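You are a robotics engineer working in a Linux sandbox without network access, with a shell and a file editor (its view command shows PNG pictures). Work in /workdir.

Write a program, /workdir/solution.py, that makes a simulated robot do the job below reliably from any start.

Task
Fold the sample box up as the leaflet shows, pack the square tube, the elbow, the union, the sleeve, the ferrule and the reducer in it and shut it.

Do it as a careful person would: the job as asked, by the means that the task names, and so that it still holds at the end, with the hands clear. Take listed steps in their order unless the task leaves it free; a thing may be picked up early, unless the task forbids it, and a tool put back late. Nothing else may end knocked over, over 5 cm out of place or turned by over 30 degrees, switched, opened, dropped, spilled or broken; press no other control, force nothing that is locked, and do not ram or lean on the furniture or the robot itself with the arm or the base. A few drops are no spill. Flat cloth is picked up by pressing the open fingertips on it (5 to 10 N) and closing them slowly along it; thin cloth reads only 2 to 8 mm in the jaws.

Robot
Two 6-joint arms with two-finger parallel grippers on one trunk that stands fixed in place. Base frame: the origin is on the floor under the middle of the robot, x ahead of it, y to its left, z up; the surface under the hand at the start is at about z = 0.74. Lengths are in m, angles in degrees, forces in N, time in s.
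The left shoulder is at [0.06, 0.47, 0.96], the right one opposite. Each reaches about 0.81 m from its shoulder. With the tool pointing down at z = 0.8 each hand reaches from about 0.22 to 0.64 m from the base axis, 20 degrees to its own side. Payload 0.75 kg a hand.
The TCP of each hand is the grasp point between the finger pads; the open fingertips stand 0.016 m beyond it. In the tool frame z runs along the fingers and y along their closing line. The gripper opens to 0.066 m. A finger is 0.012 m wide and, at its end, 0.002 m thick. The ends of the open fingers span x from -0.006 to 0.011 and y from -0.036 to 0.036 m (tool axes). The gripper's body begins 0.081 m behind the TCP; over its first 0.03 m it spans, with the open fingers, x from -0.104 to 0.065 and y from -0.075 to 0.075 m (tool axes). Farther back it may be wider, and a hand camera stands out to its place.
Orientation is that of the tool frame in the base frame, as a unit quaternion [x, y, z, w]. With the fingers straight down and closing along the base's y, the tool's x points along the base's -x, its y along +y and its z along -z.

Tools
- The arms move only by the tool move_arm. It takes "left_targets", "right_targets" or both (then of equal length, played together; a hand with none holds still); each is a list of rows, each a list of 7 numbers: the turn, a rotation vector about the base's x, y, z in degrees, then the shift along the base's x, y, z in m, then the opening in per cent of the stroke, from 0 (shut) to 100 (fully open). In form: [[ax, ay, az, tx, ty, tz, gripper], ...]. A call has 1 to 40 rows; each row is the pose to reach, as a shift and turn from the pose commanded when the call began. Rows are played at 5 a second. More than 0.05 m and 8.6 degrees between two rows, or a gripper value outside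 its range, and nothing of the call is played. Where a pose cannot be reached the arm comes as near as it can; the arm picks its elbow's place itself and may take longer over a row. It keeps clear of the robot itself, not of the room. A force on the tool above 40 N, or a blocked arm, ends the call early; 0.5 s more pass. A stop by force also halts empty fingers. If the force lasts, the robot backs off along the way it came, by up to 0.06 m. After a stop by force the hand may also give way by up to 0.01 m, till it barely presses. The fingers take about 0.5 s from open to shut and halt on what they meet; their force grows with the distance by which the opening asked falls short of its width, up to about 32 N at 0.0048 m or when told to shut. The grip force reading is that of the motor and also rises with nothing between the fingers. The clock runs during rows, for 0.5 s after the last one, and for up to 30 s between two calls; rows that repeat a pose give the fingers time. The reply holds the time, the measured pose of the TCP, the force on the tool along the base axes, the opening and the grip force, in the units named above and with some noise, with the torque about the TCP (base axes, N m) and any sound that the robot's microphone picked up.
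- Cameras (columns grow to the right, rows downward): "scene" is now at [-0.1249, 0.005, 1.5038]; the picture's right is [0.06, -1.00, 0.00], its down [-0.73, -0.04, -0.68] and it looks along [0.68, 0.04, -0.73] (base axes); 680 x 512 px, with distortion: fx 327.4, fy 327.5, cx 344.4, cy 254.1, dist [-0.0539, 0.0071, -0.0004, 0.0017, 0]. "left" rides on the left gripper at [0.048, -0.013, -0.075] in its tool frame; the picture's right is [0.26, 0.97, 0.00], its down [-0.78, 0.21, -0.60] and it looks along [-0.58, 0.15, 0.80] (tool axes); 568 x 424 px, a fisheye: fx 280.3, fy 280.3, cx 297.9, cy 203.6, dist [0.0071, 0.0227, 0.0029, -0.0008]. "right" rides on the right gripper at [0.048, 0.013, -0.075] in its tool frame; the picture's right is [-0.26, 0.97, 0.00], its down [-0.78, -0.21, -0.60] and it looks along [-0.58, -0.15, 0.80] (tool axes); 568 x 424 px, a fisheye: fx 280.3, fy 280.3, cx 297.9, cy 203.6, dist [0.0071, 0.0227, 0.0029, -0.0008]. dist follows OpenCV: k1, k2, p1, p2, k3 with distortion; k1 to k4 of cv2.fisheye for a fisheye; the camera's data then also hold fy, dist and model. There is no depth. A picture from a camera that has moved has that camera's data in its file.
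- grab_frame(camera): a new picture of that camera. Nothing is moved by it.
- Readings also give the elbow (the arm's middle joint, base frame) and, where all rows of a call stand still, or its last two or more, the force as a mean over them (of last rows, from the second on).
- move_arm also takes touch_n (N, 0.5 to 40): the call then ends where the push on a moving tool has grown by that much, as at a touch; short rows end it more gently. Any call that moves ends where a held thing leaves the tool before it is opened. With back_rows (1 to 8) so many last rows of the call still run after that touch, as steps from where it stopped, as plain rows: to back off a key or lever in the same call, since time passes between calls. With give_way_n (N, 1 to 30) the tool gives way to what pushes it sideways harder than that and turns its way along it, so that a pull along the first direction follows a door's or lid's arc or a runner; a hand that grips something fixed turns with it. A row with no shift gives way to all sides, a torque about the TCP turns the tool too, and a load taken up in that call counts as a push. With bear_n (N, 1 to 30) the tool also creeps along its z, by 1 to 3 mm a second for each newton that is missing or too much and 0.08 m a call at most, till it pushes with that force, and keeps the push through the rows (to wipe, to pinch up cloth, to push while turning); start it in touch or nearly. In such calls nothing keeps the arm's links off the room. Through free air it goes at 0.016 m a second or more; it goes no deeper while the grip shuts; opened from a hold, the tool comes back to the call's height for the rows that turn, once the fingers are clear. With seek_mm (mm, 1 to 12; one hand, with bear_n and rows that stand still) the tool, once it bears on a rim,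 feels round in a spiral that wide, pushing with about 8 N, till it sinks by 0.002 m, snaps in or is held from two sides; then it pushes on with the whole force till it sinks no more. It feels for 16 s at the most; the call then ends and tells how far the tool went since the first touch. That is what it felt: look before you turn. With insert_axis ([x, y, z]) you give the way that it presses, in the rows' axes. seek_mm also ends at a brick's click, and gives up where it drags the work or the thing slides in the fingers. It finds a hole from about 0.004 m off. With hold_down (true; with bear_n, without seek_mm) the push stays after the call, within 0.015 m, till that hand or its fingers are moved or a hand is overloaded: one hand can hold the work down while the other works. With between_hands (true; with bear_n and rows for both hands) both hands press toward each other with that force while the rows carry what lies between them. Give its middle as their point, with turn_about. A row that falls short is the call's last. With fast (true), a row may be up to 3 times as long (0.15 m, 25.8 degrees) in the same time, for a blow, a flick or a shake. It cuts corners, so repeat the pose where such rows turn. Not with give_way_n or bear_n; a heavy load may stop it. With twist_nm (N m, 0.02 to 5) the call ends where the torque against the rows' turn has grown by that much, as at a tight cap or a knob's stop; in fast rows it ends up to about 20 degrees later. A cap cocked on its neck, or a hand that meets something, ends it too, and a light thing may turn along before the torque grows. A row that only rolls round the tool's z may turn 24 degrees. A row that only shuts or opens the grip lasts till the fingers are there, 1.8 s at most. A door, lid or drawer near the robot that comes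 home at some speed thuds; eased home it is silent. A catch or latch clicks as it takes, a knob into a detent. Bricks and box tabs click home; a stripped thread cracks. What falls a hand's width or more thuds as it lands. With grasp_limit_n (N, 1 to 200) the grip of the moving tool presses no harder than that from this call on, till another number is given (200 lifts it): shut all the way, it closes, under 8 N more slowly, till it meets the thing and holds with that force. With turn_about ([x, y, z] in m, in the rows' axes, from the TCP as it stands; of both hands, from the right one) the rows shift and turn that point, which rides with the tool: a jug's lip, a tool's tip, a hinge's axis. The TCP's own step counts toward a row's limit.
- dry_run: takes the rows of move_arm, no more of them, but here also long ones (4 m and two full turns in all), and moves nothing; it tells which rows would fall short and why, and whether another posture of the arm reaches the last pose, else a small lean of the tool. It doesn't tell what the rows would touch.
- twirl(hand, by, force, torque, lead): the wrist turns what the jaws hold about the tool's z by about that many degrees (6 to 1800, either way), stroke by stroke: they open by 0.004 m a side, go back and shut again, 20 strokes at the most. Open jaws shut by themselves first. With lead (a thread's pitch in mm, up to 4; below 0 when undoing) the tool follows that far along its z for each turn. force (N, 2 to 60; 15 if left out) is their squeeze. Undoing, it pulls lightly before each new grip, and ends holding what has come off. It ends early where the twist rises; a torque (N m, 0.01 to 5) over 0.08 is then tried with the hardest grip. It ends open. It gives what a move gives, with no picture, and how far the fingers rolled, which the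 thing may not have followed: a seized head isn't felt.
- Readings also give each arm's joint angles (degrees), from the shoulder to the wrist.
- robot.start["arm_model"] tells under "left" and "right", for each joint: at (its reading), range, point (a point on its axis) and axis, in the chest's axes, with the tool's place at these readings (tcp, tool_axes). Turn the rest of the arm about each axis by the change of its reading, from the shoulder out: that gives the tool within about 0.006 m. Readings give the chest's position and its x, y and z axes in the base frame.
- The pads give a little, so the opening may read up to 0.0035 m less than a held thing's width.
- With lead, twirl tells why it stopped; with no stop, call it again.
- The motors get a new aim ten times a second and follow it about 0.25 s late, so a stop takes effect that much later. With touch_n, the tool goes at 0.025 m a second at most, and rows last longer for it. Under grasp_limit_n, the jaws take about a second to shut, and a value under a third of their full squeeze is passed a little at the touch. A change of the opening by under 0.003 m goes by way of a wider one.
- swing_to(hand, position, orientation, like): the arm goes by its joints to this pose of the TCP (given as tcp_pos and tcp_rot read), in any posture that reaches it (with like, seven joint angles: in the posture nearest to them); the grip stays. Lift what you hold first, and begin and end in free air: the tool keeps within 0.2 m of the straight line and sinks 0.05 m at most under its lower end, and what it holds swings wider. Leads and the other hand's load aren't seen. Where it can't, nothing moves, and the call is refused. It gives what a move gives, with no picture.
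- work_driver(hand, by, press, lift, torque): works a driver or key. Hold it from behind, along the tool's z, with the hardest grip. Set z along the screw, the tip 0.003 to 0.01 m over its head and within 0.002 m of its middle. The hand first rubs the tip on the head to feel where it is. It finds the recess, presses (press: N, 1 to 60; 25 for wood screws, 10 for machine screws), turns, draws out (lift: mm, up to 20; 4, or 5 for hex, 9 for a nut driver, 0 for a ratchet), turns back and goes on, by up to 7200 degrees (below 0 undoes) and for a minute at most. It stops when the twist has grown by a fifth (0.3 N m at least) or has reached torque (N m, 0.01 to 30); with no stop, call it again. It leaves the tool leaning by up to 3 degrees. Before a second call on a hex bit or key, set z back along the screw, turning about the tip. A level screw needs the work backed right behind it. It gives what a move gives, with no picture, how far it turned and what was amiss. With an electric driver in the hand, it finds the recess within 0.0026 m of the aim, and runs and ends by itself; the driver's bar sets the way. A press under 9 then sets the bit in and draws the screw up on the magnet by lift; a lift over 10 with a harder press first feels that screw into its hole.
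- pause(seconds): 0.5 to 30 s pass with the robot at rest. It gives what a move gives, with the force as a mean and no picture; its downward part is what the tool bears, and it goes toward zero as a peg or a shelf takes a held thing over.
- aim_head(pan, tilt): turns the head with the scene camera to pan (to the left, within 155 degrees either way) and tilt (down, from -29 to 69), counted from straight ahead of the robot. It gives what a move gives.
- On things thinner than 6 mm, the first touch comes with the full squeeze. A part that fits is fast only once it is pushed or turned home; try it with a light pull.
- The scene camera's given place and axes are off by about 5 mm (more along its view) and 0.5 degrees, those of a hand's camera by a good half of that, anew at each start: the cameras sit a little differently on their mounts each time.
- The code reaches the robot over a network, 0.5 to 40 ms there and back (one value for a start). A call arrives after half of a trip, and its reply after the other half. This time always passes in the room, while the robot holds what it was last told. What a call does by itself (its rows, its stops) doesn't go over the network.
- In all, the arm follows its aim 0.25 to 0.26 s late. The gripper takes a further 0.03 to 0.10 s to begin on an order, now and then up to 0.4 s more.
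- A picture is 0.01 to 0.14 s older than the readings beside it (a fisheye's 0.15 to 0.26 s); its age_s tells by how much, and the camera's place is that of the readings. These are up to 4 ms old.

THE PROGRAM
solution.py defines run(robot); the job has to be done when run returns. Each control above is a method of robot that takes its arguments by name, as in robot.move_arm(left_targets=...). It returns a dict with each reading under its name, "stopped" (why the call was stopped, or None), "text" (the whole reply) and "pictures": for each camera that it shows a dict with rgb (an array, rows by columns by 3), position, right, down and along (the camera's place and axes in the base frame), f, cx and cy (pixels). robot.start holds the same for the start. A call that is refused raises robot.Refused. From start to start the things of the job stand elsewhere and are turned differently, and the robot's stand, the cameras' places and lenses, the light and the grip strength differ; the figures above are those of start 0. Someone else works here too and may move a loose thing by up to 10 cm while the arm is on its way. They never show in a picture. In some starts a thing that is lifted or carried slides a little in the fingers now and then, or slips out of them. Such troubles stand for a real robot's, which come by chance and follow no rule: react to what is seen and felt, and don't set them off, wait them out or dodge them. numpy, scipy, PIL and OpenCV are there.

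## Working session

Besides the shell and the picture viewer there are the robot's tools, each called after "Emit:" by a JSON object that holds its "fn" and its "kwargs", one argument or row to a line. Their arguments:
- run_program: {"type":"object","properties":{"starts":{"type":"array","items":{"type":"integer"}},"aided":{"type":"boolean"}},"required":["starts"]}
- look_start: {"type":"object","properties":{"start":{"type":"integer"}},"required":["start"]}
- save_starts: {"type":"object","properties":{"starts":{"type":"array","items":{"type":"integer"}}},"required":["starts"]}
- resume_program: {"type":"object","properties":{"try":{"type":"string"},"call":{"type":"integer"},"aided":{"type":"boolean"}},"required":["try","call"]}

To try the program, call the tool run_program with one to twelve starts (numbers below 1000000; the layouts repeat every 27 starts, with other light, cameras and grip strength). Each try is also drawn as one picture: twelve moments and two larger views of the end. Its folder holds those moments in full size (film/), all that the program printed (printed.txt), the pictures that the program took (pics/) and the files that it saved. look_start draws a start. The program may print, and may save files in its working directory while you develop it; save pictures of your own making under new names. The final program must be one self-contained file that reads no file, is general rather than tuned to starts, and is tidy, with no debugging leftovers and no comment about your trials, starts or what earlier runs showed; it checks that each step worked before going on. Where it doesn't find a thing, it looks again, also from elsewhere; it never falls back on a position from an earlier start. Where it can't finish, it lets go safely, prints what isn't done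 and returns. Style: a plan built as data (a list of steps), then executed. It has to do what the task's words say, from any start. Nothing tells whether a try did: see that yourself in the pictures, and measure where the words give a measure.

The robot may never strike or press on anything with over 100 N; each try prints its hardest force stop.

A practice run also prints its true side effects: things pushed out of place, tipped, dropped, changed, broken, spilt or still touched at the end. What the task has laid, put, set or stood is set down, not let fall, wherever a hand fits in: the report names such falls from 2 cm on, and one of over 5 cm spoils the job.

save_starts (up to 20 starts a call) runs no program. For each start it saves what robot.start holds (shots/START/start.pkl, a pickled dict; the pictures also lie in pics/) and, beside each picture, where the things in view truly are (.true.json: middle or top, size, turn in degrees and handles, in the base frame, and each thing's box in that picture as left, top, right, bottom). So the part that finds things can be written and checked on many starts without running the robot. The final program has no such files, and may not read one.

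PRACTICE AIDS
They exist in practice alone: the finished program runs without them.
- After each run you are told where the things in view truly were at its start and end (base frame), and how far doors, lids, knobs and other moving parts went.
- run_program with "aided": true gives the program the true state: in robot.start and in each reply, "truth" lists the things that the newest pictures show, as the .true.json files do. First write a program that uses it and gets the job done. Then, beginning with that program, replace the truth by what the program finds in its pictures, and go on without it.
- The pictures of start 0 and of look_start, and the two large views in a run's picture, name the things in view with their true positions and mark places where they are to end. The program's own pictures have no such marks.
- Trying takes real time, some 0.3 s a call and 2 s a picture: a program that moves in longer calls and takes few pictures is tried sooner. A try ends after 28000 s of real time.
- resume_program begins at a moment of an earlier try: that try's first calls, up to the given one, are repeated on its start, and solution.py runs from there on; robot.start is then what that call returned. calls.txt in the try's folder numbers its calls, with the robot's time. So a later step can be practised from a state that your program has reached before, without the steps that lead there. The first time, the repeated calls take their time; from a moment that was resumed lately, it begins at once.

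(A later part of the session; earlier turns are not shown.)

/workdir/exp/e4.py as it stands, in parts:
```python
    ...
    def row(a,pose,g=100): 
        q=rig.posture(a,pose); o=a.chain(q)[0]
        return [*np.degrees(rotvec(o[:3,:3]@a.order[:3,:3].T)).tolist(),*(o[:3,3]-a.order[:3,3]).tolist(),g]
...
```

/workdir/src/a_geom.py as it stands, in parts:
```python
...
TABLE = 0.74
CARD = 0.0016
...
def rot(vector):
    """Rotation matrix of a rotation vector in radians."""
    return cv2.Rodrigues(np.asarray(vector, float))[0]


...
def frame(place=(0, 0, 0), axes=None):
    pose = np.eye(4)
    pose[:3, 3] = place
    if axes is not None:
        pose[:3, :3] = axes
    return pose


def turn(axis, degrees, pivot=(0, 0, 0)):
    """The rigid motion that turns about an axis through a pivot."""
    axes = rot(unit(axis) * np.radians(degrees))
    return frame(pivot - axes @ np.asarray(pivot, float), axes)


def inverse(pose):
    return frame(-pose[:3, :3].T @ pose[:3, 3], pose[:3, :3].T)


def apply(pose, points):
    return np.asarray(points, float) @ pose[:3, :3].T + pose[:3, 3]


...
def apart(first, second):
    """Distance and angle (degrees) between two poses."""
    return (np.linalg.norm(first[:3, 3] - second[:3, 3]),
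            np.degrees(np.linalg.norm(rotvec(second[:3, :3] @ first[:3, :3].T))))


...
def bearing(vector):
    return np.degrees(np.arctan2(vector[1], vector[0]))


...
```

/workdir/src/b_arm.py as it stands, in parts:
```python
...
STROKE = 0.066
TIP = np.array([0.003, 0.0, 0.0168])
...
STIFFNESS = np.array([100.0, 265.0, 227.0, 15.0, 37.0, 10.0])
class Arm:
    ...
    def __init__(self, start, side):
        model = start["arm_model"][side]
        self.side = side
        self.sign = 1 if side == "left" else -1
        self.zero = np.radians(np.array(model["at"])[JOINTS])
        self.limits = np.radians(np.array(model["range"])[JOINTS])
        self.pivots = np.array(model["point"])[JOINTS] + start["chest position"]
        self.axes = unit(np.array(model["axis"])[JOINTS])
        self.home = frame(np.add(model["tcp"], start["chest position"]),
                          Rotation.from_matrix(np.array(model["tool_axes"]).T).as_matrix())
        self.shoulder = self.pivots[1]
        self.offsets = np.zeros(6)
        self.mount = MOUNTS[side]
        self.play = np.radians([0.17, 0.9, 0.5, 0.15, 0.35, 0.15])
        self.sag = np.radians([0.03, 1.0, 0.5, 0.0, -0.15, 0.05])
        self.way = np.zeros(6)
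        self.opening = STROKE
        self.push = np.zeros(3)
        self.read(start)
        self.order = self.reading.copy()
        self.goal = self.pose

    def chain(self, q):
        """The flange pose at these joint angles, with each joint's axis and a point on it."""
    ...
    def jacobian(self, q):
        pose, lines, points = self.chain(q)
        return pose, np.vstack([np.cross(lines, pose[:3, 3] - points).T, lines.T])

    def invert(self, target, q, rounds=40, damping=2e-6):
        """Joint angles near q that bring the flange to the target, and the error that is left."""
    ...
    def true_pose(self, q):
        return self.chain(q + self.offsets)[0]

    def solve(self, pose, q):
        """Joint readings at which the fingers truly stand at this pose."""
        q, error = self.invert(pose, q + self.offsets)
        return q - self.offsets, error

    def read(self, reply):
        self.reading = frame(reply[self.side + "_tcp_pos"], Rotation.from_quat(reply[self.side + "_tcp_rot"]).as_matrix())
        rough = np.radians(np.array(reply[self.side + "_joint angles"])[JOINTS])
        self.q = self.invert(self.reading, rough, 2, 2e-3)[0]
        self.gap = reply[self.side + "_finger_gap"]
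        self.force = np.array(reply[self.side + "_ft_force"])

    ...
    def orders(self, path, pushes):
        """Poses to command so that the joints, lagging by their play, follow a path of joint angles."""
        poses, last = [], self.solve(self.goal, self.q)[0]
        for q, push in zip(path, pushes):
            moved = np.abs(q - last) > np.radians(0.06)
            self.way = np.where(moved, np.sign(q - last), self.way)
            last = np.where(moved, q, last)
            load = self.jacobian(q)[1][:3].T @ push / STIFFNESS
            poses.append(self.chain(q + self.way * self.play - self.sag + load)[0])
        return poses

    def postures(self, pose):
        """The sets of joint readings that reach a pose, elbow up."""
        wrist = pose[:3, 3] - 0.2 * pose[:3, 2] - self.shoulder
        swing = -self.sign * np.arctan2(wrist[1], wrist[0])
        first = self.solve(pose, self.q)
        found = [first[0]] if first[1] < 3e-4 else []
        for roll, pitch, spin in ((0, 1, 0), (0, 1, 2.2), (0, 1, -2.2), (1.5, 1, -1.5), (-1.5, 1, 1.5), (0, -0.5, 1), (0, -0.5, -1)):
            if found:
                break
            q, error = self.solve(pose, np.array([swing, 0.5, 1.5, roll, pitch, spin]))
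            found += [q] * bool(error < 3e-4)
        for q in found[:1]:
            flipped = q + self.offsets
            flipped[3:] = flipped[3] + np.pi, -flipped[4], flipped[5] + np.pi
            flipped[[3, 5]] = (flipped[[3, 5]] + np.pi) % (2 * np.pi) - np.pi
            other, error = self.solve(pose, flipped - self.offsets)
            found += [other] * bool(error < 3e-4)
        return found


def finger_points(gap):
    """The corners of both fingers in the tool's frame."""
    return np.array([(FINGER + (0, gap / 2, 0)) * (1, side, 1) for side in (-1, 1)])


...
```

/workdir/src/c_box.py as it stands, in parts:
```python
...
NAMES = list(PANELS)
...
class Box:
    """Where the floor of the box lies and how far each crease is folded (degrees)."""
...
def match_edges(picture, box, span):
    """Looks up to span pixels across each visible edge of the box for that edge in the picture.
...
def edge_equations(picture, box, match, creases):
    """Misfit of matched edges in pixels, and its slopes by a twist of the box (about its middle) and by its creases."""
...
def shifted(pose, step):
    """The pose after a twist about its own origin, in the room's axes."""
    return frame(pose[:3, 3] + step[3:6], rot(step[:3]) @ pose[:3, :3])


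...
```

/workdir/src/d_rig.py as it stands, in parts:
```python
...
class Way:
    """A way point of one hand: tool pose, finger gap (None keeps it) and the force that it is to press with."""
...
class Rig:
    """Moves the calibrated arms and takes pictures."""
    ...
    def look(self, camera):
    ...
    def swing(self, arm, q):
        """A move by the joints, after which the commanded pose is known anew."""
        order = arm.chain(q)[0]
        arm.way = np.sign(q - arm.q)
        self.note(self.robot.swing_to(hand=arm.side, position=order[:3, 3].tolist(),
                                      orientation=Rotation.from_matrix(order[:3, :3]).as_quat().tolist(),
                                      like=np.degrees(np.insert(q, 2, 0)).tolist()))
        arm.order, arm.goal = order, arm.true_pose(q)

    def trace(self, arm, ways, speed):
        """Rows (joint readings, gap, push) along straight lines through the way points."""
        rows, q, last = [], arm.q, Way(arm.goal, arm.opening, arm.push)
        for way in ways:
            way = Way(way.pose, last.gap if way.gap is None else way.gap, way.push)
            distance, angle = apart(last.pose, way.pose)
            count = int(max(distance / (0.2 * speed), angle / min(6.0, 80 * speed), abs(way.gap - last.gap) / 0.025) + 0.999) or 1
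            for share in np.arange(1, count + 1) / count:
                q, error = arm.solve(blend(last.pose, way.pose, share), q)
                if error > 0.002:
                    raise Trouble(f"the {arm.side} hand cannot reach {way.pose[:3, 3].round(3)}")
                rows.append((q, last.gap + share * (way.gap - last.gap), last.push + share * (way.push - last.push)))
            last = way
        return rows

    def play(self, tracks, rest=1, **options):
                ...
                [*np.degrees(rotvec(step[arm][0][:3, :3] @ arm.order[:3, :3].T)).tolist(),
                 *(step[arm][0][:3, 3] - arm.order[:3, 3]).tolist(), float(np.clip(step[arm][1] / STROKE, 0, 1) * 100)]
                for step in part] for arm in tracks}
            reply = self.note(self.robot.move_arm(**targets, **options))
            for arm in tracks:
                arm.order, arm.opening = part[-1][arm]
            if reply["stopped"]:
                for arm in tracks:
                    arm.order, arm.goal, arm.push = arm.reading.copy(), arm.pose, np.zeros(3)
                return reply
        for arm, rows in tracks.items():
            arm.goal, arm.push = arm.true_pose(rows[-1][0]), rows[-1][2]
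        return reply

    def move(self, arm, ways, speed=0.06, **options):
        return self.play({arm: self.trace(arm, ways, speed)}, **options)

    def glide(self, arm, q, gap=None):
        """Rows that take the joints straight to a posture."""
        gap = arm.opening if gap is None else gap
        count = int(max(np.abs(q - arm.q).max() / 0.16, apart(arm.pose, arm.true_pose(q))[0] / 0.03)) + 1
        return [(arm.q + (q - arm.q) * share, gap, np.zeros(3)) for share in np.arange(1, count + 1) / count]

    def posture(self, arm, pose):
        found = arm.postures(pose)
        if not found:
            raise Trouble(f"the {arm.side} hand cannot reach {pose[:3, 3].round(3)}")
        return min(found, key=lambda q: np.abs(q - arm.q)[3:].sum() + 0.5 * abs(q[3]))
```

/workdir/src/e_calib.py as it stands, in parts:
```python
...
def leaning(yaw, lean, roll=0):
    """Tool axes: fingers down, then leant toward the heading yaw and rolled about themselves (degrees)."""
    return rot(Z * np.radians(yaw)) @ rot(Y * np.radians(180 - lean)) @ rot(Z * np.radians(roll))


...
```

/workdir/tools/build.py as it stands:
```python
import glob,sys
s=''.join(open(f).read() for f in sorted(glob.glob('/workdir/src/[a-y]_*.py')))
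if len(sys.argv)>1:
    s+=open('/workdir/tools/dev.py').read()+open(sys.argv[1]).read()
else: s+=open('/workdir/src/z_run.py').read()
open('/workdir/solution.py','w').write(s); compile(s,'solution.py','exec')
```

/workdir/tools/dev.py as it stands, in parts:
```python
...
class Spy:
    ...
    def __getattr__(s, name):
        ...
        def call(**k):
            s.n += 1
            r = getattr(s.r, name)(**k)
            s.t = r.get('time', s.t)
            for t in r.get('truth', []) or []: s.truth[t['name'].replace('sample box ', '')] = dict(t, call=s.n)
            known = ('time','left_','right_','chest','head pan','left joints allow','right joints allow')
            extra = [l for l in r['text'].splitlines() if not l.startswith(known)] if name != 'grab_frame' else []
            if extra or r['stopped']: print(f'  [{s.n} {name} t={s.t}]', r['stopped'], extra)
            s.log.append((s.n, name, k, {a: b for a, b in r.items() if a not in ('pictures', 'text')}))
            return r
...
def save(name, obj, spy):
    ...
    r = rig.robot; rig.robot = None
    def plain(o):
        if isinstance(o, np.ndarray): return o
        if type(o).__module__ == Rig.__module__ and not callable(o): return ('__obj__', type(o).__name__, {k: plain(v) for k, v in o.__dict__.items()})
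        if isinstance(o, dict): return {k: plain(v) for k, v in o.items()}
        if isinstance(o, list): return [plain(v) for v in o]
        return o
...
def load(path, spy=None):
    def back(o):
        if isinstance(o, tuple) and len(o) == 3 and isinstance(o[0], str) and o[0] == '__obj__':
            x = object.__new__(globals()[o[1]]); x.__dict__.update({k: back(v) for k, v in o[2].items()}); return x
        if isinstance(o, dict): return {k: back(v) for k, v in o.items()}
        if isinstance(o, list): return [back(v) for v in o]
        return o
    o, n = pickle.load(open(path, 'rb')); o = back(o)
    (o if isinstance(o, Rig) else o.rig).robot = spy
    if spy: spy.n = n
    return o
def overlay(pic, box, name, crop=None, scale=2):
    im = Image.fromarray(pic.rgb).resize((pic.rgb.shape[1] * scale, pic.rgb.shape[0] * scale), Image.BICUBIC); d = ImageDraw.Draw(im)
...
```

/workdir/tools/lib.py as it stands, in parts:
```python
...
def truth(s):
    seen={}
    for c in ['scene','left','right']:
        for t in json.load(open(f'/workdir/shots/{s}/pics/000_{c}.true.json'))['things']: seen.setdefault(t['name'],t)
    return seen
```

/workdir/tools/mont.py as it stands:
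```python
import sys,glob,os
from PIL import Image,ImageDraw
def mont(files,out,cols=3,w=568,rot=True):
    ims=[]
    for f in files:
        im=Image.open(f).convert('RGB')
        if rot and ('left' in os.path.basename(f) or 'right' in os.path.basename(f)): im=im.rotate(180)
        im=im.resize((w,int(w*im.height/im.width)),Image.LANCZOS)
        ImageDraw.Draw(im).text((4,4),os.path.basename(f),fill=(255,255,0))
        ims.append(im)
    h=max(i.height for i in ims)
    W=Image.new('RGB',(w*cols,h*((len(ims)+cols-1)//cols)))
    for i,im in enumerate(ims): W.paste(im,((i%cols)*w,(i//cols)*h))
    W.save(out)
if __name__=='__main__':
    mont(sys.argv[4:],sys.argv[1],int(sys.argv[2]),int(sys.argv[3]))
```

View /workdir/pics/m.png

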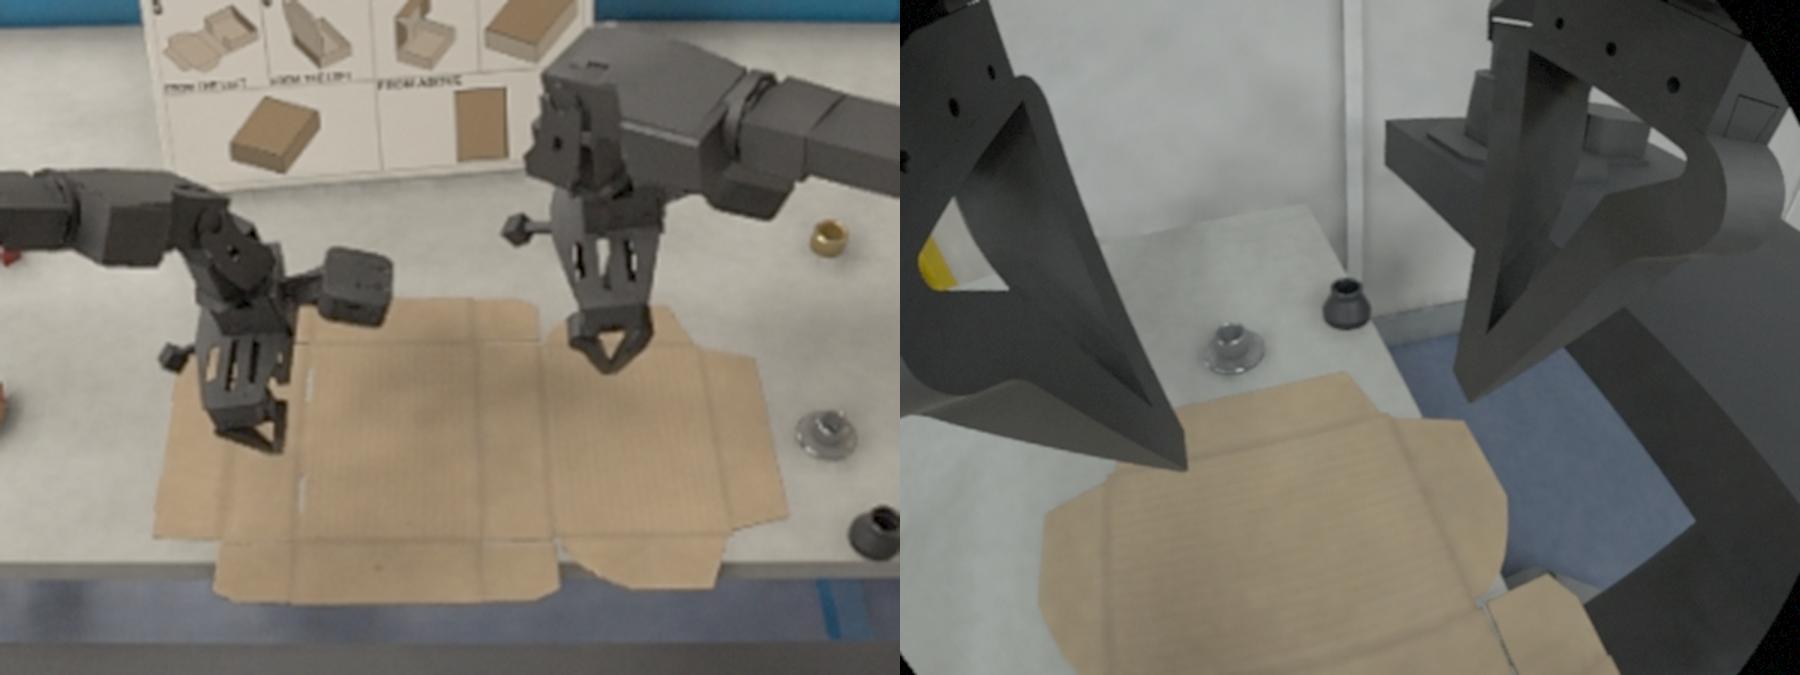

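```bash
cd /workdir; cat > src/f_track.py <<'E'


# ---------------------------------------------------------------- following the box

def fit_box(pictures, box, doubts, spans):
    """Fits the box's place on the table and its creases to pictures, each of which may be a little off.

    doubts gives for each crease how many degrees it may differ from the angle that the box has now.
    Gives the fitted box and the share of its edges that the pictures confirm.
    """
    creases, guess = list(doubts), box
    box, size = Box(box.pose, box.angles), 6 + len(doubts)
    prior = 1 / np.r_[1e-4, 1e-4, 0.3, 0.05, 0.05, 1e-5, np.radians(list(doubts.values())),
                      np.tile([0.006] * 3 + [0.002] * 3, len(pictures))] ** 2
    errors, share = np.zeros((len(pictures), 6)), 0.0
    for span in spans:
        matches = [match_edges(picture, Box(shifted(box.pose, error), box.angles), span * (1 if picture.fisheye else 0.4) + 1)
                   for picture, error in zip(pictures, errors)]
        for _ in range(3):
            state = np.r_[np.zeros(6), np.radians([box.angles[name] - guess.angles[name] for name in creases]), errors.ravel()]
            information, pull, fits = np.diag(prior), -prior * state, [[False]]
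            for index, (picture, match) in enumerate(zip(pictures, matches)):
                if len(match[0]):
                    misfit, slopes = edge_equations(picture, Box(shifted(box.pose, errors[index]), box.angles), match, creases)
                    weight = match[4] / (1 + (misfit / (0.2 * span + 0.3)) ** 2) / (1 + 0.3 * span)
                    columns = np.r_[:size, size + 6 * index + np.arange(6)]
                    slopes = np.hstack([slopes, slopes[:, :6]])
                    information[np.ix_(columns, columns)] += slopes.T @ (slopes * weight[:, None])
                    pull[columns] += slopes.T @ (weight * misfit)
                    fits.append((np.abs(misfit) < 1.5) & (match[4] > 0))
            step = np.linalg.solve(information, pull)
            box.pose = shifted(box.pose, step[:6] * [0, 0, 1, 1, 1, 0])
            box.angles |= {name: box.angles[name] + np.degrees(change) for name, change in zip(creases, step[6:])}
            errors += step[size:].reshape(-1, 6)
            share = np.concatenate(fits).mean()
    return box, share
E
cat > src/g_job.py <<'E'


# ---------------------------------------------------------------- the job

def springs_to(angle):
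    """Where a crease comes to rest that was folded this far."""
    return 0.6 * max(angle - 15, 0)


def fingertip_at(point, axes, side, gap):
    """The tool pose that puts the lower corner of one fingertip, the one toward side (None for both), on a point."""
    finger = 0 if side is None else np.sign(axes[:, 1] @ side)
    corner = TIP + X * 0.005 * np.clip(-8 * axes[2, 0], -1, 1) + Y * finger * gap / 2
    return frame(point - axes @ corner, axes)


class Job:
    """The folding and packing. Places on the box are given as u (away from the robot), v (toward the lid) and height."""

    def __init__(self, robot):
        self.rig = Rig(robot)
        self.box = self.flip = self.front = self.rear = None

    def at(self, u, v, z=0.0):
        return apply(self.box.pose, (self.flip * u, v, z))

    def toward(self, u, v, z=0.0):
        return self.box.pose[:3, :3] @ (self.flip * u, v, z)

    def named(self, panel, u):
        return panel + "-+"[self.flip * u > 0]

    def stance(self, arm, lean, tilt=0.0):
        """Tool axes with the jaws closing along u, the fingers leant toward the other hand and tilted toward +u."""
        ahead = self.toward(0, 1 if arm is self.front else -1)
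        return rot(np.cross(self.toward(1, 0), Z) * np.radians(tilt)) @ leaning(bearing(ahead), lean)

    def crosswise(self, arm, lean, tilt=0.0):
        """The same with the jaws closing along v."""
        ahead = self.toward(0, 1 if arm is self.front else -1)
        return rot(np.cross(ahead, Z) * np.radians(lean)) @ leaning(bearing(self.toward(1, 0)), tilt)

    def travel(self, arm, pose, gap, height=0.11):
        """Up, across and down to a pose, with the fingertips at least this high over the table on the way."""
        rig = self.rig

        def lifted(pose, gap):
            return frame(Z * max(TABLE + height - apply(pose, finger_points(gap))[..., 2].min(), 0)) @ pose

        rows = rig.trace(arm, [Way(lifted(arm.goal, arm.opening))], 0.12)
        rows += rig.glide(arm, rig.posture(arm, lifted(pose, gap)), gap, rows[-1][0])
        rows += rig.trace(arm, [Way(pose, gap)], 0.12, rows[-1])
        rig.play({arm: rows})

    def track(self, doubts=(), cameras=("scene", "left", "right"), spans=(24, 16, 10, 6, 3, 2)):
        pictures = [self.rig.look(camera) for camera in cameras]
        self.box, share = fit_box(pictures, self.box, dict.fromkeys(NAMES[1:], 2.0) | dict(doubts), spans)
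        return share

    def press(self, arm, u, v, gap=STROKE, lean=30, force=10):
        """Holds the card down with both fingertips."""
        pose = fingertip_at(self.at(u, v, CARD / 2), self.stance(arm, lean), None, gap)
        self.travel(arm, frame(Z * 0.012) @ pose, gap)
        self.rig.move(arm, [Way(pose), Way(pose, push=-Z * force)], 0.03)

    def drag(self, arm, x, y):
        """Slides the box under the pressing hand, so that it lies square with the middle of its floor at x, y."""
        motion = frame((x, y, self.box.pose[2, 3])) @ turn(Z, 90 - 90 * self.flip) @ inverse(self.box.pose)
        force = arm.push
        self.rig.move(arm, [Way(arm.goal, push=-Z * 5), Way(motion @ arm.goal, push=-Z * 5), Way(motion @ arm.goal, push=force)], 0.06)
        self.box.pose = motion @ self.box.pose

    def swing_up(self, arm, hinge, out, width, axes, angle, lift=True):
        """Lifts a flat panel by its edge with the inside of one finger and folds it over to the angle."""
        def way(degrees, radius, press=0.0):
            along = out * np.cos(np.radians(degrees)) + Z * np.sin(np.radians(degrees))
            behind = out * np.sin(np.radians(degrees)) - Z * np.cos(np.radians(degrees))
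            return Way(fingertip_at(hinge + along * radius + behind * CARD / 2, axes, out, STROKE), push=-along * press)

        inner = width - 0.012
        beside = way(0, width + 0.008).pose
        self.travel(arm, frame(Z * 0.008) @ beside, STROKE)
        self.rig.move(arm, [Way(beside, push=-Z * 1.5), Way(way(0, width).pose, push=-Z * 1.5),
                            Way(way(0, width).pose, push=-Z * 1.5 - out * 3)], 0.025, rest=0)
        self.rig.move(arm, [way(10, width, 3), way(20, width - 0.001, 3), way(32, width - 0.002, 3), way(45, width - 0.005, 2),
                            way(60, inner)] + [way(a, inner) for a in np.linspace(75, angle, 7)], 0.035)
        self.probe("folded")
        self.rig.move(arm, [way(a, inner) for a in np.linspace(angle, 70, 5)[1:]], 0.06)

    def fold_side(self, u):
        name = self.named("side", u)
        self.press(self.rear, -0.015 * u, 0.05)
        self.drag(self.rear, 0.39 - 0.025 * u, 0.02 * self.front.sign)
        self.track()
        self.swing_up(self.front, self.at(0.101 * u, -0.045), self.toward(u, 0), 0.0543, self.stance(self.front, 25, -9 * u), 172)
        self.box.angles |= {name: 87, self.named("front ear", u): -30, self.named("back ear", u): -30}
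        self.travel(self.front, frame(Z * 0.05) @ self.front.goal, STROKE, 0)
        self.track({name: 10, self.named("front ear", u): 15, self.named("back ear", u): 15})

    def fold_ear(self, u, v):
        """Sweeps an ear round with one finger and creases it against its side wall between both."""
        arm, name = self.front if v < 0 else self.rear, self.named("front ear" if v < 0 else "back ear", u)
        axes, height = self.stance(arm, 22), 0.03
        wall = 0.101 + height * np.cos(np.radians(self.box.angles[self.named("side", u)]))

        def way(degrees, gap=None):
            cos, sin = np.cos(np.radians(degrees)), np.sin(np.radians(degrees))
            clear = np.interp(degrees, (0, 90, 130), (0.012, 0.004, 0.002))
            across = wall - 0.034 * sin + clear * cos
            gap = gap or max(wall + 0.008 - across, 0.006)
            return Way(fingertip_at(self.at(u * across, v * (0.0722 + 0.034 * cos + clear * sin), height), axes, self.toward(-u, 0), gap), gap)

        first = min(self.box.angles[name], 60) - 22
        self.travel(arm, way(first).pose, way(first).gap)
        squeeze = fingertip_at(self.at(u * (wall + CARD / 2), v * 0.04, height), axes, self.toward(u, 0), 0.008)
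        self.rig.move(arm, [way(a) for a in np.linspace(first, 150, 11)[1:]] + [Way(squeeze, 0.008)], 0.05, rest=3)
        self.probe("squeezed")
        self.rig.move(arm, [way(a) for a in (150, 125, 100, 75)], 0.06)
        self.box.angles[name] = 90
        self.travel(arm, frame(Z * 0.05) @ arm.goal, STROKE, 0.08)
        self.track({name: 10, self.named("side", u): 5})
E
python3 - <<'E'
s=open('/workdir/src/d_rig.py').read()
s=s.replace('''    def trace(self, arm, ways, speed):
        """Rows (joint readings, gap, push) along straight lines through the way points."""
        rows, q, last = [], arm.q, Way(arm.goal, arm.opening, arm.push)
''','''    def trace(self, arm, ways, speed, after=None):
        """Rows (joint readings, gap, push) along straight lines through the way points, from here or after a row."""
        rows, q = [], after[0] if after else arm.q
        last = Way(arm.true_pose(q), *after[1:]) if after else Way(arm.goal, arm.opening, arm.push)
''')
s=s.replace('''    def glide(self, arm, q, gap=None):
        """Rows that take the joints straight to a posture."""
        gap = arm.opening if gap is None else gap
        count = int(max(np.abs(q - arm.q).max() / 0.16, apart(arm.pose, arm.true_pose(q))[0] / 0.03)) + 1
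        return [(arm.q + (q - arm.q) * share, gap, np.zeros(3)) for share in np.arange(1, count + 1) / count]
''','''    def glide(self, arm, q, gap=None, first=None):
        """Rows that take the joints straight to a posture."""
        gap, first = arm.opening if gap is None else gap, arm.q if first is None else first
        count = int(max(np.abs(q - first).max() / 0.16, apart(arm.true_pose(first), arm.true_pose(q))[0] / 0.03)) + 1
        return [(first + (q - first) * share, gap, np.zeros(3)) for share in np.arange(1, count + 1) / count]
''')
open('/workdir/src/d_rig.py','w').write(s)
E
cat >> tools/dev.py <<'E'
def hand_cloud(gap):
    g=lambda x,y,z: np.array(np.meshgrid(*[np.linspace(a,b,max(2,int((b-a)/.015)+1)) for a,b in (x,y,z)])).reshape(3,-1).T
    return np.vstack([finger_points(gap).reshape(-1,3),g((-.033,.033),(-.075,.075),(-.115,-.081)),g((-.104,-.04),(-.022,.022),(-.135,-.085)),g((.03,.065),(-.025,.025),(-.1,-.07)),g((-.03,.03),(-.03,.03),(-.24,-.12))])
def watch(rig):
    from scipy.spatial import cKDTree
    play=Rig.play
    def checked(self,tracks,rest=1,**k):
        for a,rows in tracks.items():
            o=[b for b in self.arms.values() if b is not a][0]; w=[]
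            q=np.degrees([r[0]+a.offsets for r in rows]); tree=cKDTree(apply(o.goal,hand_cloud(o.opening)))
            P=[apply(a.true_pose(r[0]),hand_cloud(r[1])) for r in rows]
            if np.abs(q[:,4]).min()<10 or q[:,4].min()<0: w.append(f'q5 {q[:,4].min():.0f}..{q[:,4].max():.0f} q4 {q[:,3].min():.0f}..{q[:,3].max():.0f}')
            if o not in tracks:
                d=min(tree.query(p)[0].min() for p in P)
                if d<.018: w.append(f'hands {d:.3f}')
            P=np.vstack(P); d=np.hypot(np.maximum(P[:,0]-.17,0),np.maximum(P[:,2]-.83,0)).min()
            if d<.017: w.append(f'plate {d:.3f}')
            if w: print('   !',self.robot.n+1,a.side,w,[f.name for f in __import__('traceback').extract_stack()[-4:-1]])
        return play(self,tracks,rest,**k)
    Rig.play=checked
def short(n): return n.replace('right ','R').replace('left ','L').replace(' wall','').replace('wall ','').replace('lid ','').replace('front ear','fe').replace('back ear','be')
def mine(n): return short({'+':'right ','-':'left '}.get(n[-1],'')+n.rstrip('+-'))
def report(job,tag):
    spy=job.rig.robot; b=spy.truth.get('sample box',{}); T=job.box.pose
    tr={short(n):t['now'] for n,t in spy.truth.items() if 'now' in t and t['call']>=spy.n-2}
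    s=' '.join(f"{mine(n)} {a:.0f}/{tr[mine(n)]:.0f}" if mine(n) in tr else f"{mine(n)} {a:.0f}" for n,a in job.box.angles.items() if abs(a)>3 or abs(tr.get(mine(n),0))>3)
    print(f"{spy.n} {tag}: box {T[0,3]*1000:.0f} {T[1,3]*1000:.0f} {bearing(T[:3,0]):.1f}"+(f" / {b['centre'][0]*1000:.0f} {b['centre'][1]*1000:.0f} {b['yaw']:.0f} t{b['tilt']}" if b else '')+' | '+s)
def probe(job,tag,cams=('scene','left','right')):
    for c in cams: job.rig.look(c)
    spy=job.rig.robot; b=spy.truth.get('sample box',{})
    print(f"{spy.n}  ~{tag}",b.get('centre'),b.get('yaw'),f"t{b.get('tilt')}",' '.join(f"{short(n)} {t['now']:.0f}" for n,t in spy.truth.items() if 'now' in t and t['call']>=spy.n-2 and abs(t['now'])>3),*[f"{a.side[0]} d{((a.pose-a.goal)[:3,3]*1000).round().astype(int).tolist()} F{a.force.round().astype(int).tolist()} g{a.gap*1000:.0f}" for a in job.rig.arms.values()])
Job.probe=probe
_track=Job.track
def track(job,*a,**k):
    r=_track(job,*a,**k); report(job,f'track {r:.2f}' if isinstance(r,float) else 'track'); return r
Job.track=track
E
python3 - <<'E'
s=open('/workdir/tools/dev.py').read()
s=s.replace('''    def plain(o):
        if isinstance(o, np.ndarray): return o
''','''    def plain(o, top=False):
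        if isinstance(o, np.ndarray): return o
        if isinstance(o, Arm) and not top: return ('__arm__', o.side)
        if isinstance(o, Rig): return ('__obj__', 'Rig', {k: {s: plain(a, True) for s, a in v.items()} if k == 'arms' else plain(v) for k, v in o.__dict__.items()})
''')
s=s.replace('''    (o if isinstance(o, Rig) else o.rig).robot = spy
''','''    (o if isinstance(o, Rig) else o.rig).robot = spy
    for k, v in o.__dict__.items():
        if isinstance(v, tuple) and len(v) == 2 and isinstance(v[0], str) and v[0] == '__arm__': o.__dict__[k] = o.rig.arms[v[1]]
''')
s=s.replace("if extra or r['stopped']: print(f'  [{s.n} {name} t={s.t}]', r['stopped'], extra)","if extra or r['stopped']: print(f'  [{s.n} {name} t={s.t}]', str(extra)[:230])")
open('/workdir/tools/dev.py','w').write(s)
E
cat > exp/e5.py <<'E'
def run(robot):
    spy=Spy(robot); rig=load('/workdir/runs/008_start12/cal.pkl',spy); watch(rig)
    job=object.__new__(Job); job.rig=rig; job.box=Box(rig.blank); job.flip=-1; job.front,job.rear=rig.arms['left'],rig.arms['right']
    job.fold_side(-1); job.fold_side(1); save('sides',job,spy)
    job.fold_ear(1,-1); job.fold_ear(-1,-1); save('ears',job,spy)
E
python3 tools/build.py exp/e5.py
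```

```text
(no output)
```

Emit:
{"fn": "resume_program", "kwargs": {
  "try": "runs/008_start12",
  "call": 25,
  "aided": true
}}

```text
start 12: the program ran to its end; ended at 94 s after 54 calls; force stops 0; side effects: sample box is still touched; picture: runs/015_start12/film.png
truly, at the start (base frame, m): sample box middle [0.409, 0.037, 0.741], turned -180.0 degrees; square tube middle [0.642, 0.426, 0.75], turned 44.0 degrees; sample box inside top [0.409, 0.036, 0.742], turned -180.0 degrees; elbow middle [0.422, 0.386, 0.752], turned -74.0 degrees; union middle [0.674, 0.343, 0.755], turned -92.0 degrees; sleeve middle [0.631, -0.371, 0.75], turned 3.0 degrees; ferrule middle [0.408, -0.326, 0.751], turned -142.0 degrees; reducer middle [0.309, -0.344, 0.755], turned -159.0 degrees; sample box inner wall middle [0.408, 0.198, 0.741], turned to -0.0 degrees (shut 90.0, open 0.0); sample box wall top middle [0.408, 0.169, 0.741], turned to -0.0 degrees (shut 90.0, open 0.0); sample box front wall middle [0.408, 0.139, 0.741], turned to -0.0 degrees (shut 90.0, open 0.0); sample box right lid wing middle [0.292, -0.167, 0.741], turned to 0.0 degrees (shut 90.0, open 0.0); sample box right front ear middle [0.281, 0.138, 0.741], turned to -0.0 degrees (shut 90.0, open 0.0); sample box right back ear middle [0.282, -0.064, 0.741], turned to 0.0 degrees (shut 90.0, open 0.0); sample box lid middle [0.41, -0.162, 0.741], turned to 0.0 degrees (shut 90.0, open 0.0); sample box back wall middle [0.41, -0.064, 0.741], turned to -0.0 degrees (shut 90.0, open 0.0)
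truly, at the end (base frame, m): sample box middle [0.363, 0.017, 0.741], turned -175.0 degrees; square tube middle [0.642, 0.426, 0.75], turned 44.0 degrees; sample box inside top [0.363, 0.015, 0.742], turned -175.0 degrees; elbow middle [0.422, 0.386, 0.752], turned -74.0 degrees; union middle [0.674, 0.343, 0.755], turned -92.0 degrees; sleeve middle [0.631, -0.371, 0.75], turned 3.0 degrees; ferrule middle [0.407, -0.33, 0.751], turned -137.0 degrees; reducer middle [0.309, -0.344, 0.755], turned -159.0 degrees; sample box back wall middle [0.372, -0.085, 0.741], turned to 0.1 degrees (shut 90.0, open 0.0); sample box right back ear middle [0.245, -0.096, 0.741], turned to 0.1 degrees (shut 90.0, open 0.0); sample box right side middle [0.235, 0.005, 0.741], turned to 0.8 degrees (shut 90.0, open 0.0); sample box lid middle [0.381, -0.182, 0.741], turned to -0.1 degrees (shut 90.0, open 0.0); sample box left back ear middle [0.499, -0.073, 0.741], turned to 0.3 degrees (shut 90.0, open 0.0); sample box left side middle [0.491, 0.028, 0.741], turned to 0.0 degrees (shut 90.0, open 0.0); sample box front wall middle [0.354, 0.118, 0.741], turned to 0.1 degrees (shut 90.0, open 0.0); sample box right front ear middle [0.227, 0.106, 0.741], turned to 0.2 degrees (shut 90.0, open 0.0)
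truly, parts that move: sample box inner wall turns from 90 (shut) to 0 (open) degrees: -0 at the start, -0 to -0 on the way, -0 at the end; sample box wall top turns from 90 (shut) to 0 (open) degrees: -0 at the start, -0.1 to -0 on the way, -0.1 at the end; sample box front wall turns from 90 (shut) to 0 (open) degrees: -0 at the start, -0 to 0.2 on the way, 0.1 at the end; sample box right lid wing turns from 90 (shut) to 0 (open) degrees: 0 at the start, 0 to 0 on the way, 0 at the end; sample box right front ear turns from 90 (shut) to 0 (open) degrees: -0 at the start, -0 to 0.2 on the way, 0.2 at the end; sample box right back ear turns from 90 (shut) to 0 (open) degrees: 0 at the start, 0 to 0.1 on the way, 0.1 at the end; sample box lid turns from 90 (shut) to 0 (open) degrees: 0 at the start, -0.1 to 0 on the way, -0.1 at the end; sample box back wall turns from 90 (shut) to 0 (open) degrees: -0 at the start, -0 to 0.1 on the way, 0.1 at the end
31 track 0.89: box 409 23 -179.2 / 410 21 -180 t0 | 
   ! 33 left ['q5 9..10 q4 29..31'] ['fold_side', 'swing_up', 'move']
37  ~folded [0.414, 0.017, 0.741] 179.0 t0  l d[0, -1, 0] F[-7, 7, 5] g66 r d[-2, -3, 0] F[3, 6, 7] g66
42 track 0.77: box 412 19 179.8 / 414 17 179 t0 | Rside 85/1 Rfe -30/0 Rbe -25/0
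48 track 0.68: box 369 15 -179.0 / 373 12 -180 t0 | Rside 72/1 Rfe -30/0 Rbe -26/0
54  ~folded [0.364, 0.017, 0.741] -175.0 t0  l d[0, 1, -1] F[3, -2, 3] g66 r d[0, -4, 1] F[4, 4, 6] g66
59 track 0.65: box 362 20 -174.1 / 364 17 -175 t0 | Rside 70/1 Rfe -31 Rbe -25/0 Lside 86/0 Lfe -30/0 Lbe -29/0
== saved sides after call 59 t=68.7
64  ~squeezed [0.363, 0.017, 0.741] -175.0 t0  l d[0, 0, -2] F[-11, 10, 3] g8 r d[-1, -5, 1] F[2, 2, 6] g66
69 track 0.66: box 361 18 -174.2 / 363 17 -175 t0 | Rside 67/1 Rfe -31 Rbe -25/0 Lside 89/0 Lfe 95/0 Lbe -27
   ! 70 left ['plate 0.000'] ['run', 'fold_ear', 'travel']
  [70 move_arm t=84.9] ["left hand out of reach, approached as far as the arm can: row 12 (row 12: the arm would meet the robot's body; short by 0.004 m and 0.0 degrees)"]
   ! 71 left ['plate 0.002'] ['run', 'fold_ear', 'move']
74  ~squeezed [0.363, 0.017, 0.741] -175.0 t0  l d[0, -1, 63] F[-4, 9, 2] g8 r d[-1, -5, 1] F[2, 1, 6] g66
79 track 0.56: box 361 18 -174.3 / 363 17 -175 t0 | Rside 74/1 Rfe 88/0 Rbe -25/0 Lside 99/0 Lfe 95 Lbe -27/0
== saved ears after call 79 t=93.9
```

```bash
cd /workdir; python3 - <<'E'
s=open('/workdir/src/b_arm.py').read()
old=s[s.index("        poses, last = [], self.solve"):s.index("    def postures")]
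new='''        poses = []
        for q, push in zip(path, pushes):
            aim = q + self.jacobian(q)[1][:3].T @ push / STIFFNESS
            moved = np.abs(aim - self.aim) > np.radians(0.06)
            self.way, self.aim = np.where(moved, np.sign(aim - self.aim), self.way), np.where(moved, aim, self.aim)
            poses.append(self.chain(aim + self.way * self.play - self.sag)[0])
        return poses

'''
s=s.replace(old,new).replace("        self.goal = self.pose\n\n    def chain","        self.goal, self.aim = self.pose, self.q\n\n    def chain")
open('/workdir/src/b_arm.py','w').write(s)
s=open('/workdir/src/d_rig.py').read()
s=s.replace("arm.order, arm.goal = order, arm.true_pose(q)","arm.order, arm.goal, arm.aim = order, arm.pose, arm.q")
s=s.replace("arm.order, arm.goal, arm.push = arm.reading.copy(), arm.pose, np.zeros(3)","arm.order, arm.goal, arm.aim, arm.push = arm.reading.copy(), arm.pose, arm.q, np.zeros(3)")
open('/workdir/src/d_rig.py','w').write(s)
s=open('/workdir/src/g_job.py').read()
s=s.replace("lean=30, force=10","lean=30, force=14")
s=s.replace('''0.025, rest=0)
        self.rig.move(arm, [way(10, width, 3), way(20, width - 0.001, 3), way(32''','''0.025)
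        self.probe("edge")
        self.rig.move(arm, [way(10, width, 3)], 0.035)
        self.probe("10")
        self.rig.move(arm, [way(20, width - 0.001, 3)], 0.035)
        self.probe("20")
        self.rig.move(arm, [way(32''')
open('/workdir/src/g_job.py','w').write(s)
E
cat > exp/e5.py <<'E'
def run(robot):
    spy=Spy(robot); rig=load('/workdir/runs/008_start12/cal.pkl',spy); watch(rig)
    for a in rig.arms.values(): a.aim=a.q
    job=object.__new__(Job); job.rig=rig; job.box=Box(rig.blank); job.flip=-1; job.front,job.rear=rig.arms['left'],rig.arms['right']
    job.fold_side(-1); job.fold_side(1); save('sides',job,spy)
E
python3 tools/build.py exp/e5.py
```

```text
(no output)
```

Emit:
{"fn": "resume_program", "kwargs": {
  "try": "runs/008_start12",
  "call": 25,
  "aided": true
}}

```text
start 12: the program ran to its end; ended at 74 s after 56 calls; force stops 0; side effects: sample box is still touched; picture: runs/016_start12/film.png
truly, at the start (base frame, m): sample box middle [0.409, 0.037, 0.741], turned -180.0 degrees; square tube middle [0.642, 0.426, 0.75], turned 44.0 degrees; sample box inside top [0.409, 0.036, 0.742], turned -180.0 degrees; elbow middle [0.422, 0.386, 0.752], turned -74.0 degrees; union middle [0.674, 0.343, 0.755], turned -92.0 degrees; sleeve middle [0.631, -0.371, 0.75], turned 3.0 degrees; ferrule middle [0.408, -0.326, 0.751], turned -142.0 degrees; reducer middle [0.309, -0.344, 0.755], turned -159.0 degrees; sample box inner wall middle [0.408, 0.198, 0.741], turned to -0.0 degrees (shut 90.0, open 0.0); sample box wall top middle [0.408, 0.169, 0.741], turned to -0.0 degrees (shut 90.0, open 0.0); sample box front wall middle [0.408, 0.139, 0.741], turned to -0.0 degrees (shut 90.0, open 0.0); sample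 box right lid wing middle [0.292, -0.167, 0.741], turned to 0.0 degrees (shut 90.0, open 0.0); sample box right front ear middle [0.281, 0.138, 0.741], turned to -0.0 degrees (shut 90.0, open 0.0); sample box right back ear middle [0.282, -0.064, 0.741], turned to 0.0 degrees (shut 90.0, open 0.0); sample box lid middle [0.41, -0.162, 0.741], turned to 0.0 degrees (shut 90.0, open 0.0); sample box back wall middle [0.41, -0.064, 0.741], turned to -0.0 degrees (shut 90.0, open 0.0)
truly, at the end (base frame, m): sample box middle [0.368, 0.011, 0.741], turned -178.0 degrees; square tube middle [0.642, 0.426, 0.75], turned 44.0 degrees; sample box inside top [0.368, 0.01, 0.742], turned -178.0 degrees; elbow middle [0.422, 0.386, 0.752], turned -74.0 degrees; union middle [0.674, 0.343, 0.755], turned -92.0 degrees; sleeve middle [0.631, -0.371, 0.75], turned 3.0 degrees; ferrule middle [0.408, -0.332, 0.751], turned -140.0 degrees; reducer middle [0.309, -0.344, 0.755], turned -159.0 degrees; sample box back wall middle [0.372, -0.09, 0.741], turned to 0.3 degrees (shut 90.0, open 0.0); sample box right side middle [0.262, 0.008, 0.768], turned to 79.7 degrees (shut 90.0, open 0.0); sample box right back ear middle [0.251, -0.089, 0.764], turned to -32.0 degrees (shut 90.0, open 0.0); sample box left side middle [0.496, 0.016, 0.742], turned to 1.0 degrees (shut 90.0, open 0.0); sample box left front ear middle [0.492, 0.117, 0.742], turned to 0.3 degrees (shut 90.0, open 0.0); sample box front wall middle [0.364, 0.113, 0.741], turned to 0.3 degrees (shut 90.0, open 0.0); sample box lid middle [0.375, -0.188, 0.741], turned to -0.3 degrees (shut 90.0, open 0.0); sample box left back ear middle [0.499, -0.085, 0.742], turned to 0.3 degrees (shut 90.0, open 0.0)
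truly, parts that move: sample box inner wall turns from 90 (shut) to 0 (open) degrees: -0 at the start, -0.1 to -0 on the way, -0.1 at the end; sample box wall top turns from 90 (shut) to 0 (open) degrees: -0 at the start, -0.1 to -0 on the way, -0.1 at the end; sample box front wall turns from 90 (shut) to 0 (open) degrees: -0 at the start, -0 to 0.5 on the way, 0.3 at the end; sample box right lid wing turns from 90 (shut) to 0 (open) degrees: 0 at the start, 0 to 0 on the way, 0 at the end; sample box right front ear turns from 90 (shut) to 0 (open) degrees: -0 at the start, -50.2 to 0.4 on the way, -29.6 at the end; sample box right back ear turns from 90 (shut) to 0 (open) degrees: 0 at the start, -50.1 to 0.2 on the way, -32 at the end; sample box lid turns from 90 (shut) to 0 (open) degrees: 0 at the start, -0.3 to 0 on the way, -0.3 at the end; sample box back wall turns from 90 (shut) to 0 (open) degrees: -0 at the start, -0 to 0.3 on the way, 0.3 at the end
31 track 0.89: box 407 24 -178.8 / 408 22 -179 t0 | 
   ! 32 left ['plate 0.016'] ['fold_side', 'swing_up', 'travel']
   ! 33 left ['q5 9..10 q4 27..30', 'plate 0.015'] ['fold_side', 'swing_up', 'move']
36  ~edge [0.41, 0.019, 0.741] -180.0 t0  l d[2, 0, 0] F[-7, 3, -2] g66 r d[-5, 0, 0] F[5, 10, 19] g66
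40  ~10 [0.41, 0.019, 0.741] -180.0 t0 Rside 8 l d[2, 0, -3] F[-5, 0, -8] g66 r d[-4, 0, 0] F[5, 10, 19] g66
44  ~20 [0.41, 0.019, 0.741] -180.0 t0 Rside 16 l d[0, 0, -4] F[-6, -1, -9] g66 r d[-4, -1, 0] F[5, 9, 19] g66
48  ~folded [0.412, 0.016, 0.741] -180.0 t0 Rbe -50 Rside 158 Rfe -50 l d[-2, -4, 10] F[-13, 14, 20] g66 r d[-2, -3, 0] F[3, 7, 21] g66
53 track 0.87: box 411 18 -179.3 / 412 16 -180 t0 | Rside 81/81 Rfe -32/-30 Rbe -31/-32
59 track 0.87: box 372 13 -178.6 / 373 11 -179 t0 | Rside 79/80 Rfe -32/-30 Rbe -32/-32
64  ~edge [0.372, 0.011, 0.741] -179.0 t0 Rbe -32 Rside 80 l d[4, 2, 0] F[20, -7, 5] g66 r d[5, -5, 0] F[6, 4, 18] g65
68  ~10 [0.371, 0.011, 0.741] -179.0 t0 Rbe -32 Rside 80 l d[-3, 2, -8] F[22, -10, -5] g66 r d[4, -5, 0] F[6, 2, 19] g65
72  ~20 [0.368, 0.012, 0.741] -178.0 t0 Rbe -32 Rside 80 l d[-13, -1, -13] F[14, -10, -7] g66 r d[2, -5, 0] F[6, 3, 20] g65
76  ~folded [0.368, 0.012, 0.741] -178.0 t0 Rbe -32 Rside 80 l d[-1, 0, -3] F[-1, 1, 4] g66 r d[2, -5, 0] F[6, 2, 19] g65
81 track 0.77: box 367 13 -177.3 / 368 11 -178 t0 | Rside 78/80 Rfe -31 Rbe -32/-32 Lside 83/1 Lfe -39/0 Lbe -26/0
== saved sides after call 81 t=73.9
```

```bash
cd /workdir; ls runs/016_start12/pics/*left.png | tail -6; python3 tools/mont.py pics/m.png 3 568 $(ls runs/016_start12/pics/*left.png | tail -5 | head -3); python3 - <<'E'
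s=open('/workdir/tools/dev.py').read()
s+='''
def joints(job,a):
    g=a.solve(a.goal,a.q)[0]; c=a.invert(a.order,a.q)[0]
    print('     q',np.degrees(a.q).round().astype(int).tolist(),'q-goal',np.degrees(a.q-g).round(1).tolist(),'q-cmd',np.degrees(a.q-c).round(1).tolist(),'way',a.way.astype(int).tolist())
'''
open('/workdir/tools/dev.py','w').write(s)
E
cat > exp/e5.py <<'E'
def run(robot):
    spy=Spy(robot); rig=load('/workdir/runs/008_start12/cal.pkl',spy); watch(rig)
    for a in rig.arms.values(): a.aim=a.q
    job=object.__new__(Job); job.rig=rig; job.box=Box(rig.blank); job.flip=-1; job.front,job.rear=rig.arms['left'],rig.arms['right']
    Job.probe=lambda j,t:(probe(j,t,('scene',)),joints(j,j.front))
    job.fold_side(1); save('sides',job,spy)
E
python3 tools/build.py exp/e5.py
```

```text
runs/016_start12/pics/067_left.png
runs/016_start12/pics/073_left.png
runs/016_start12/pics/077_left.png
runs/016_start12/pics/081_left.png
runs/016_start12/pics/085_left.png
runs/016_start12/pics/090_left.png
```

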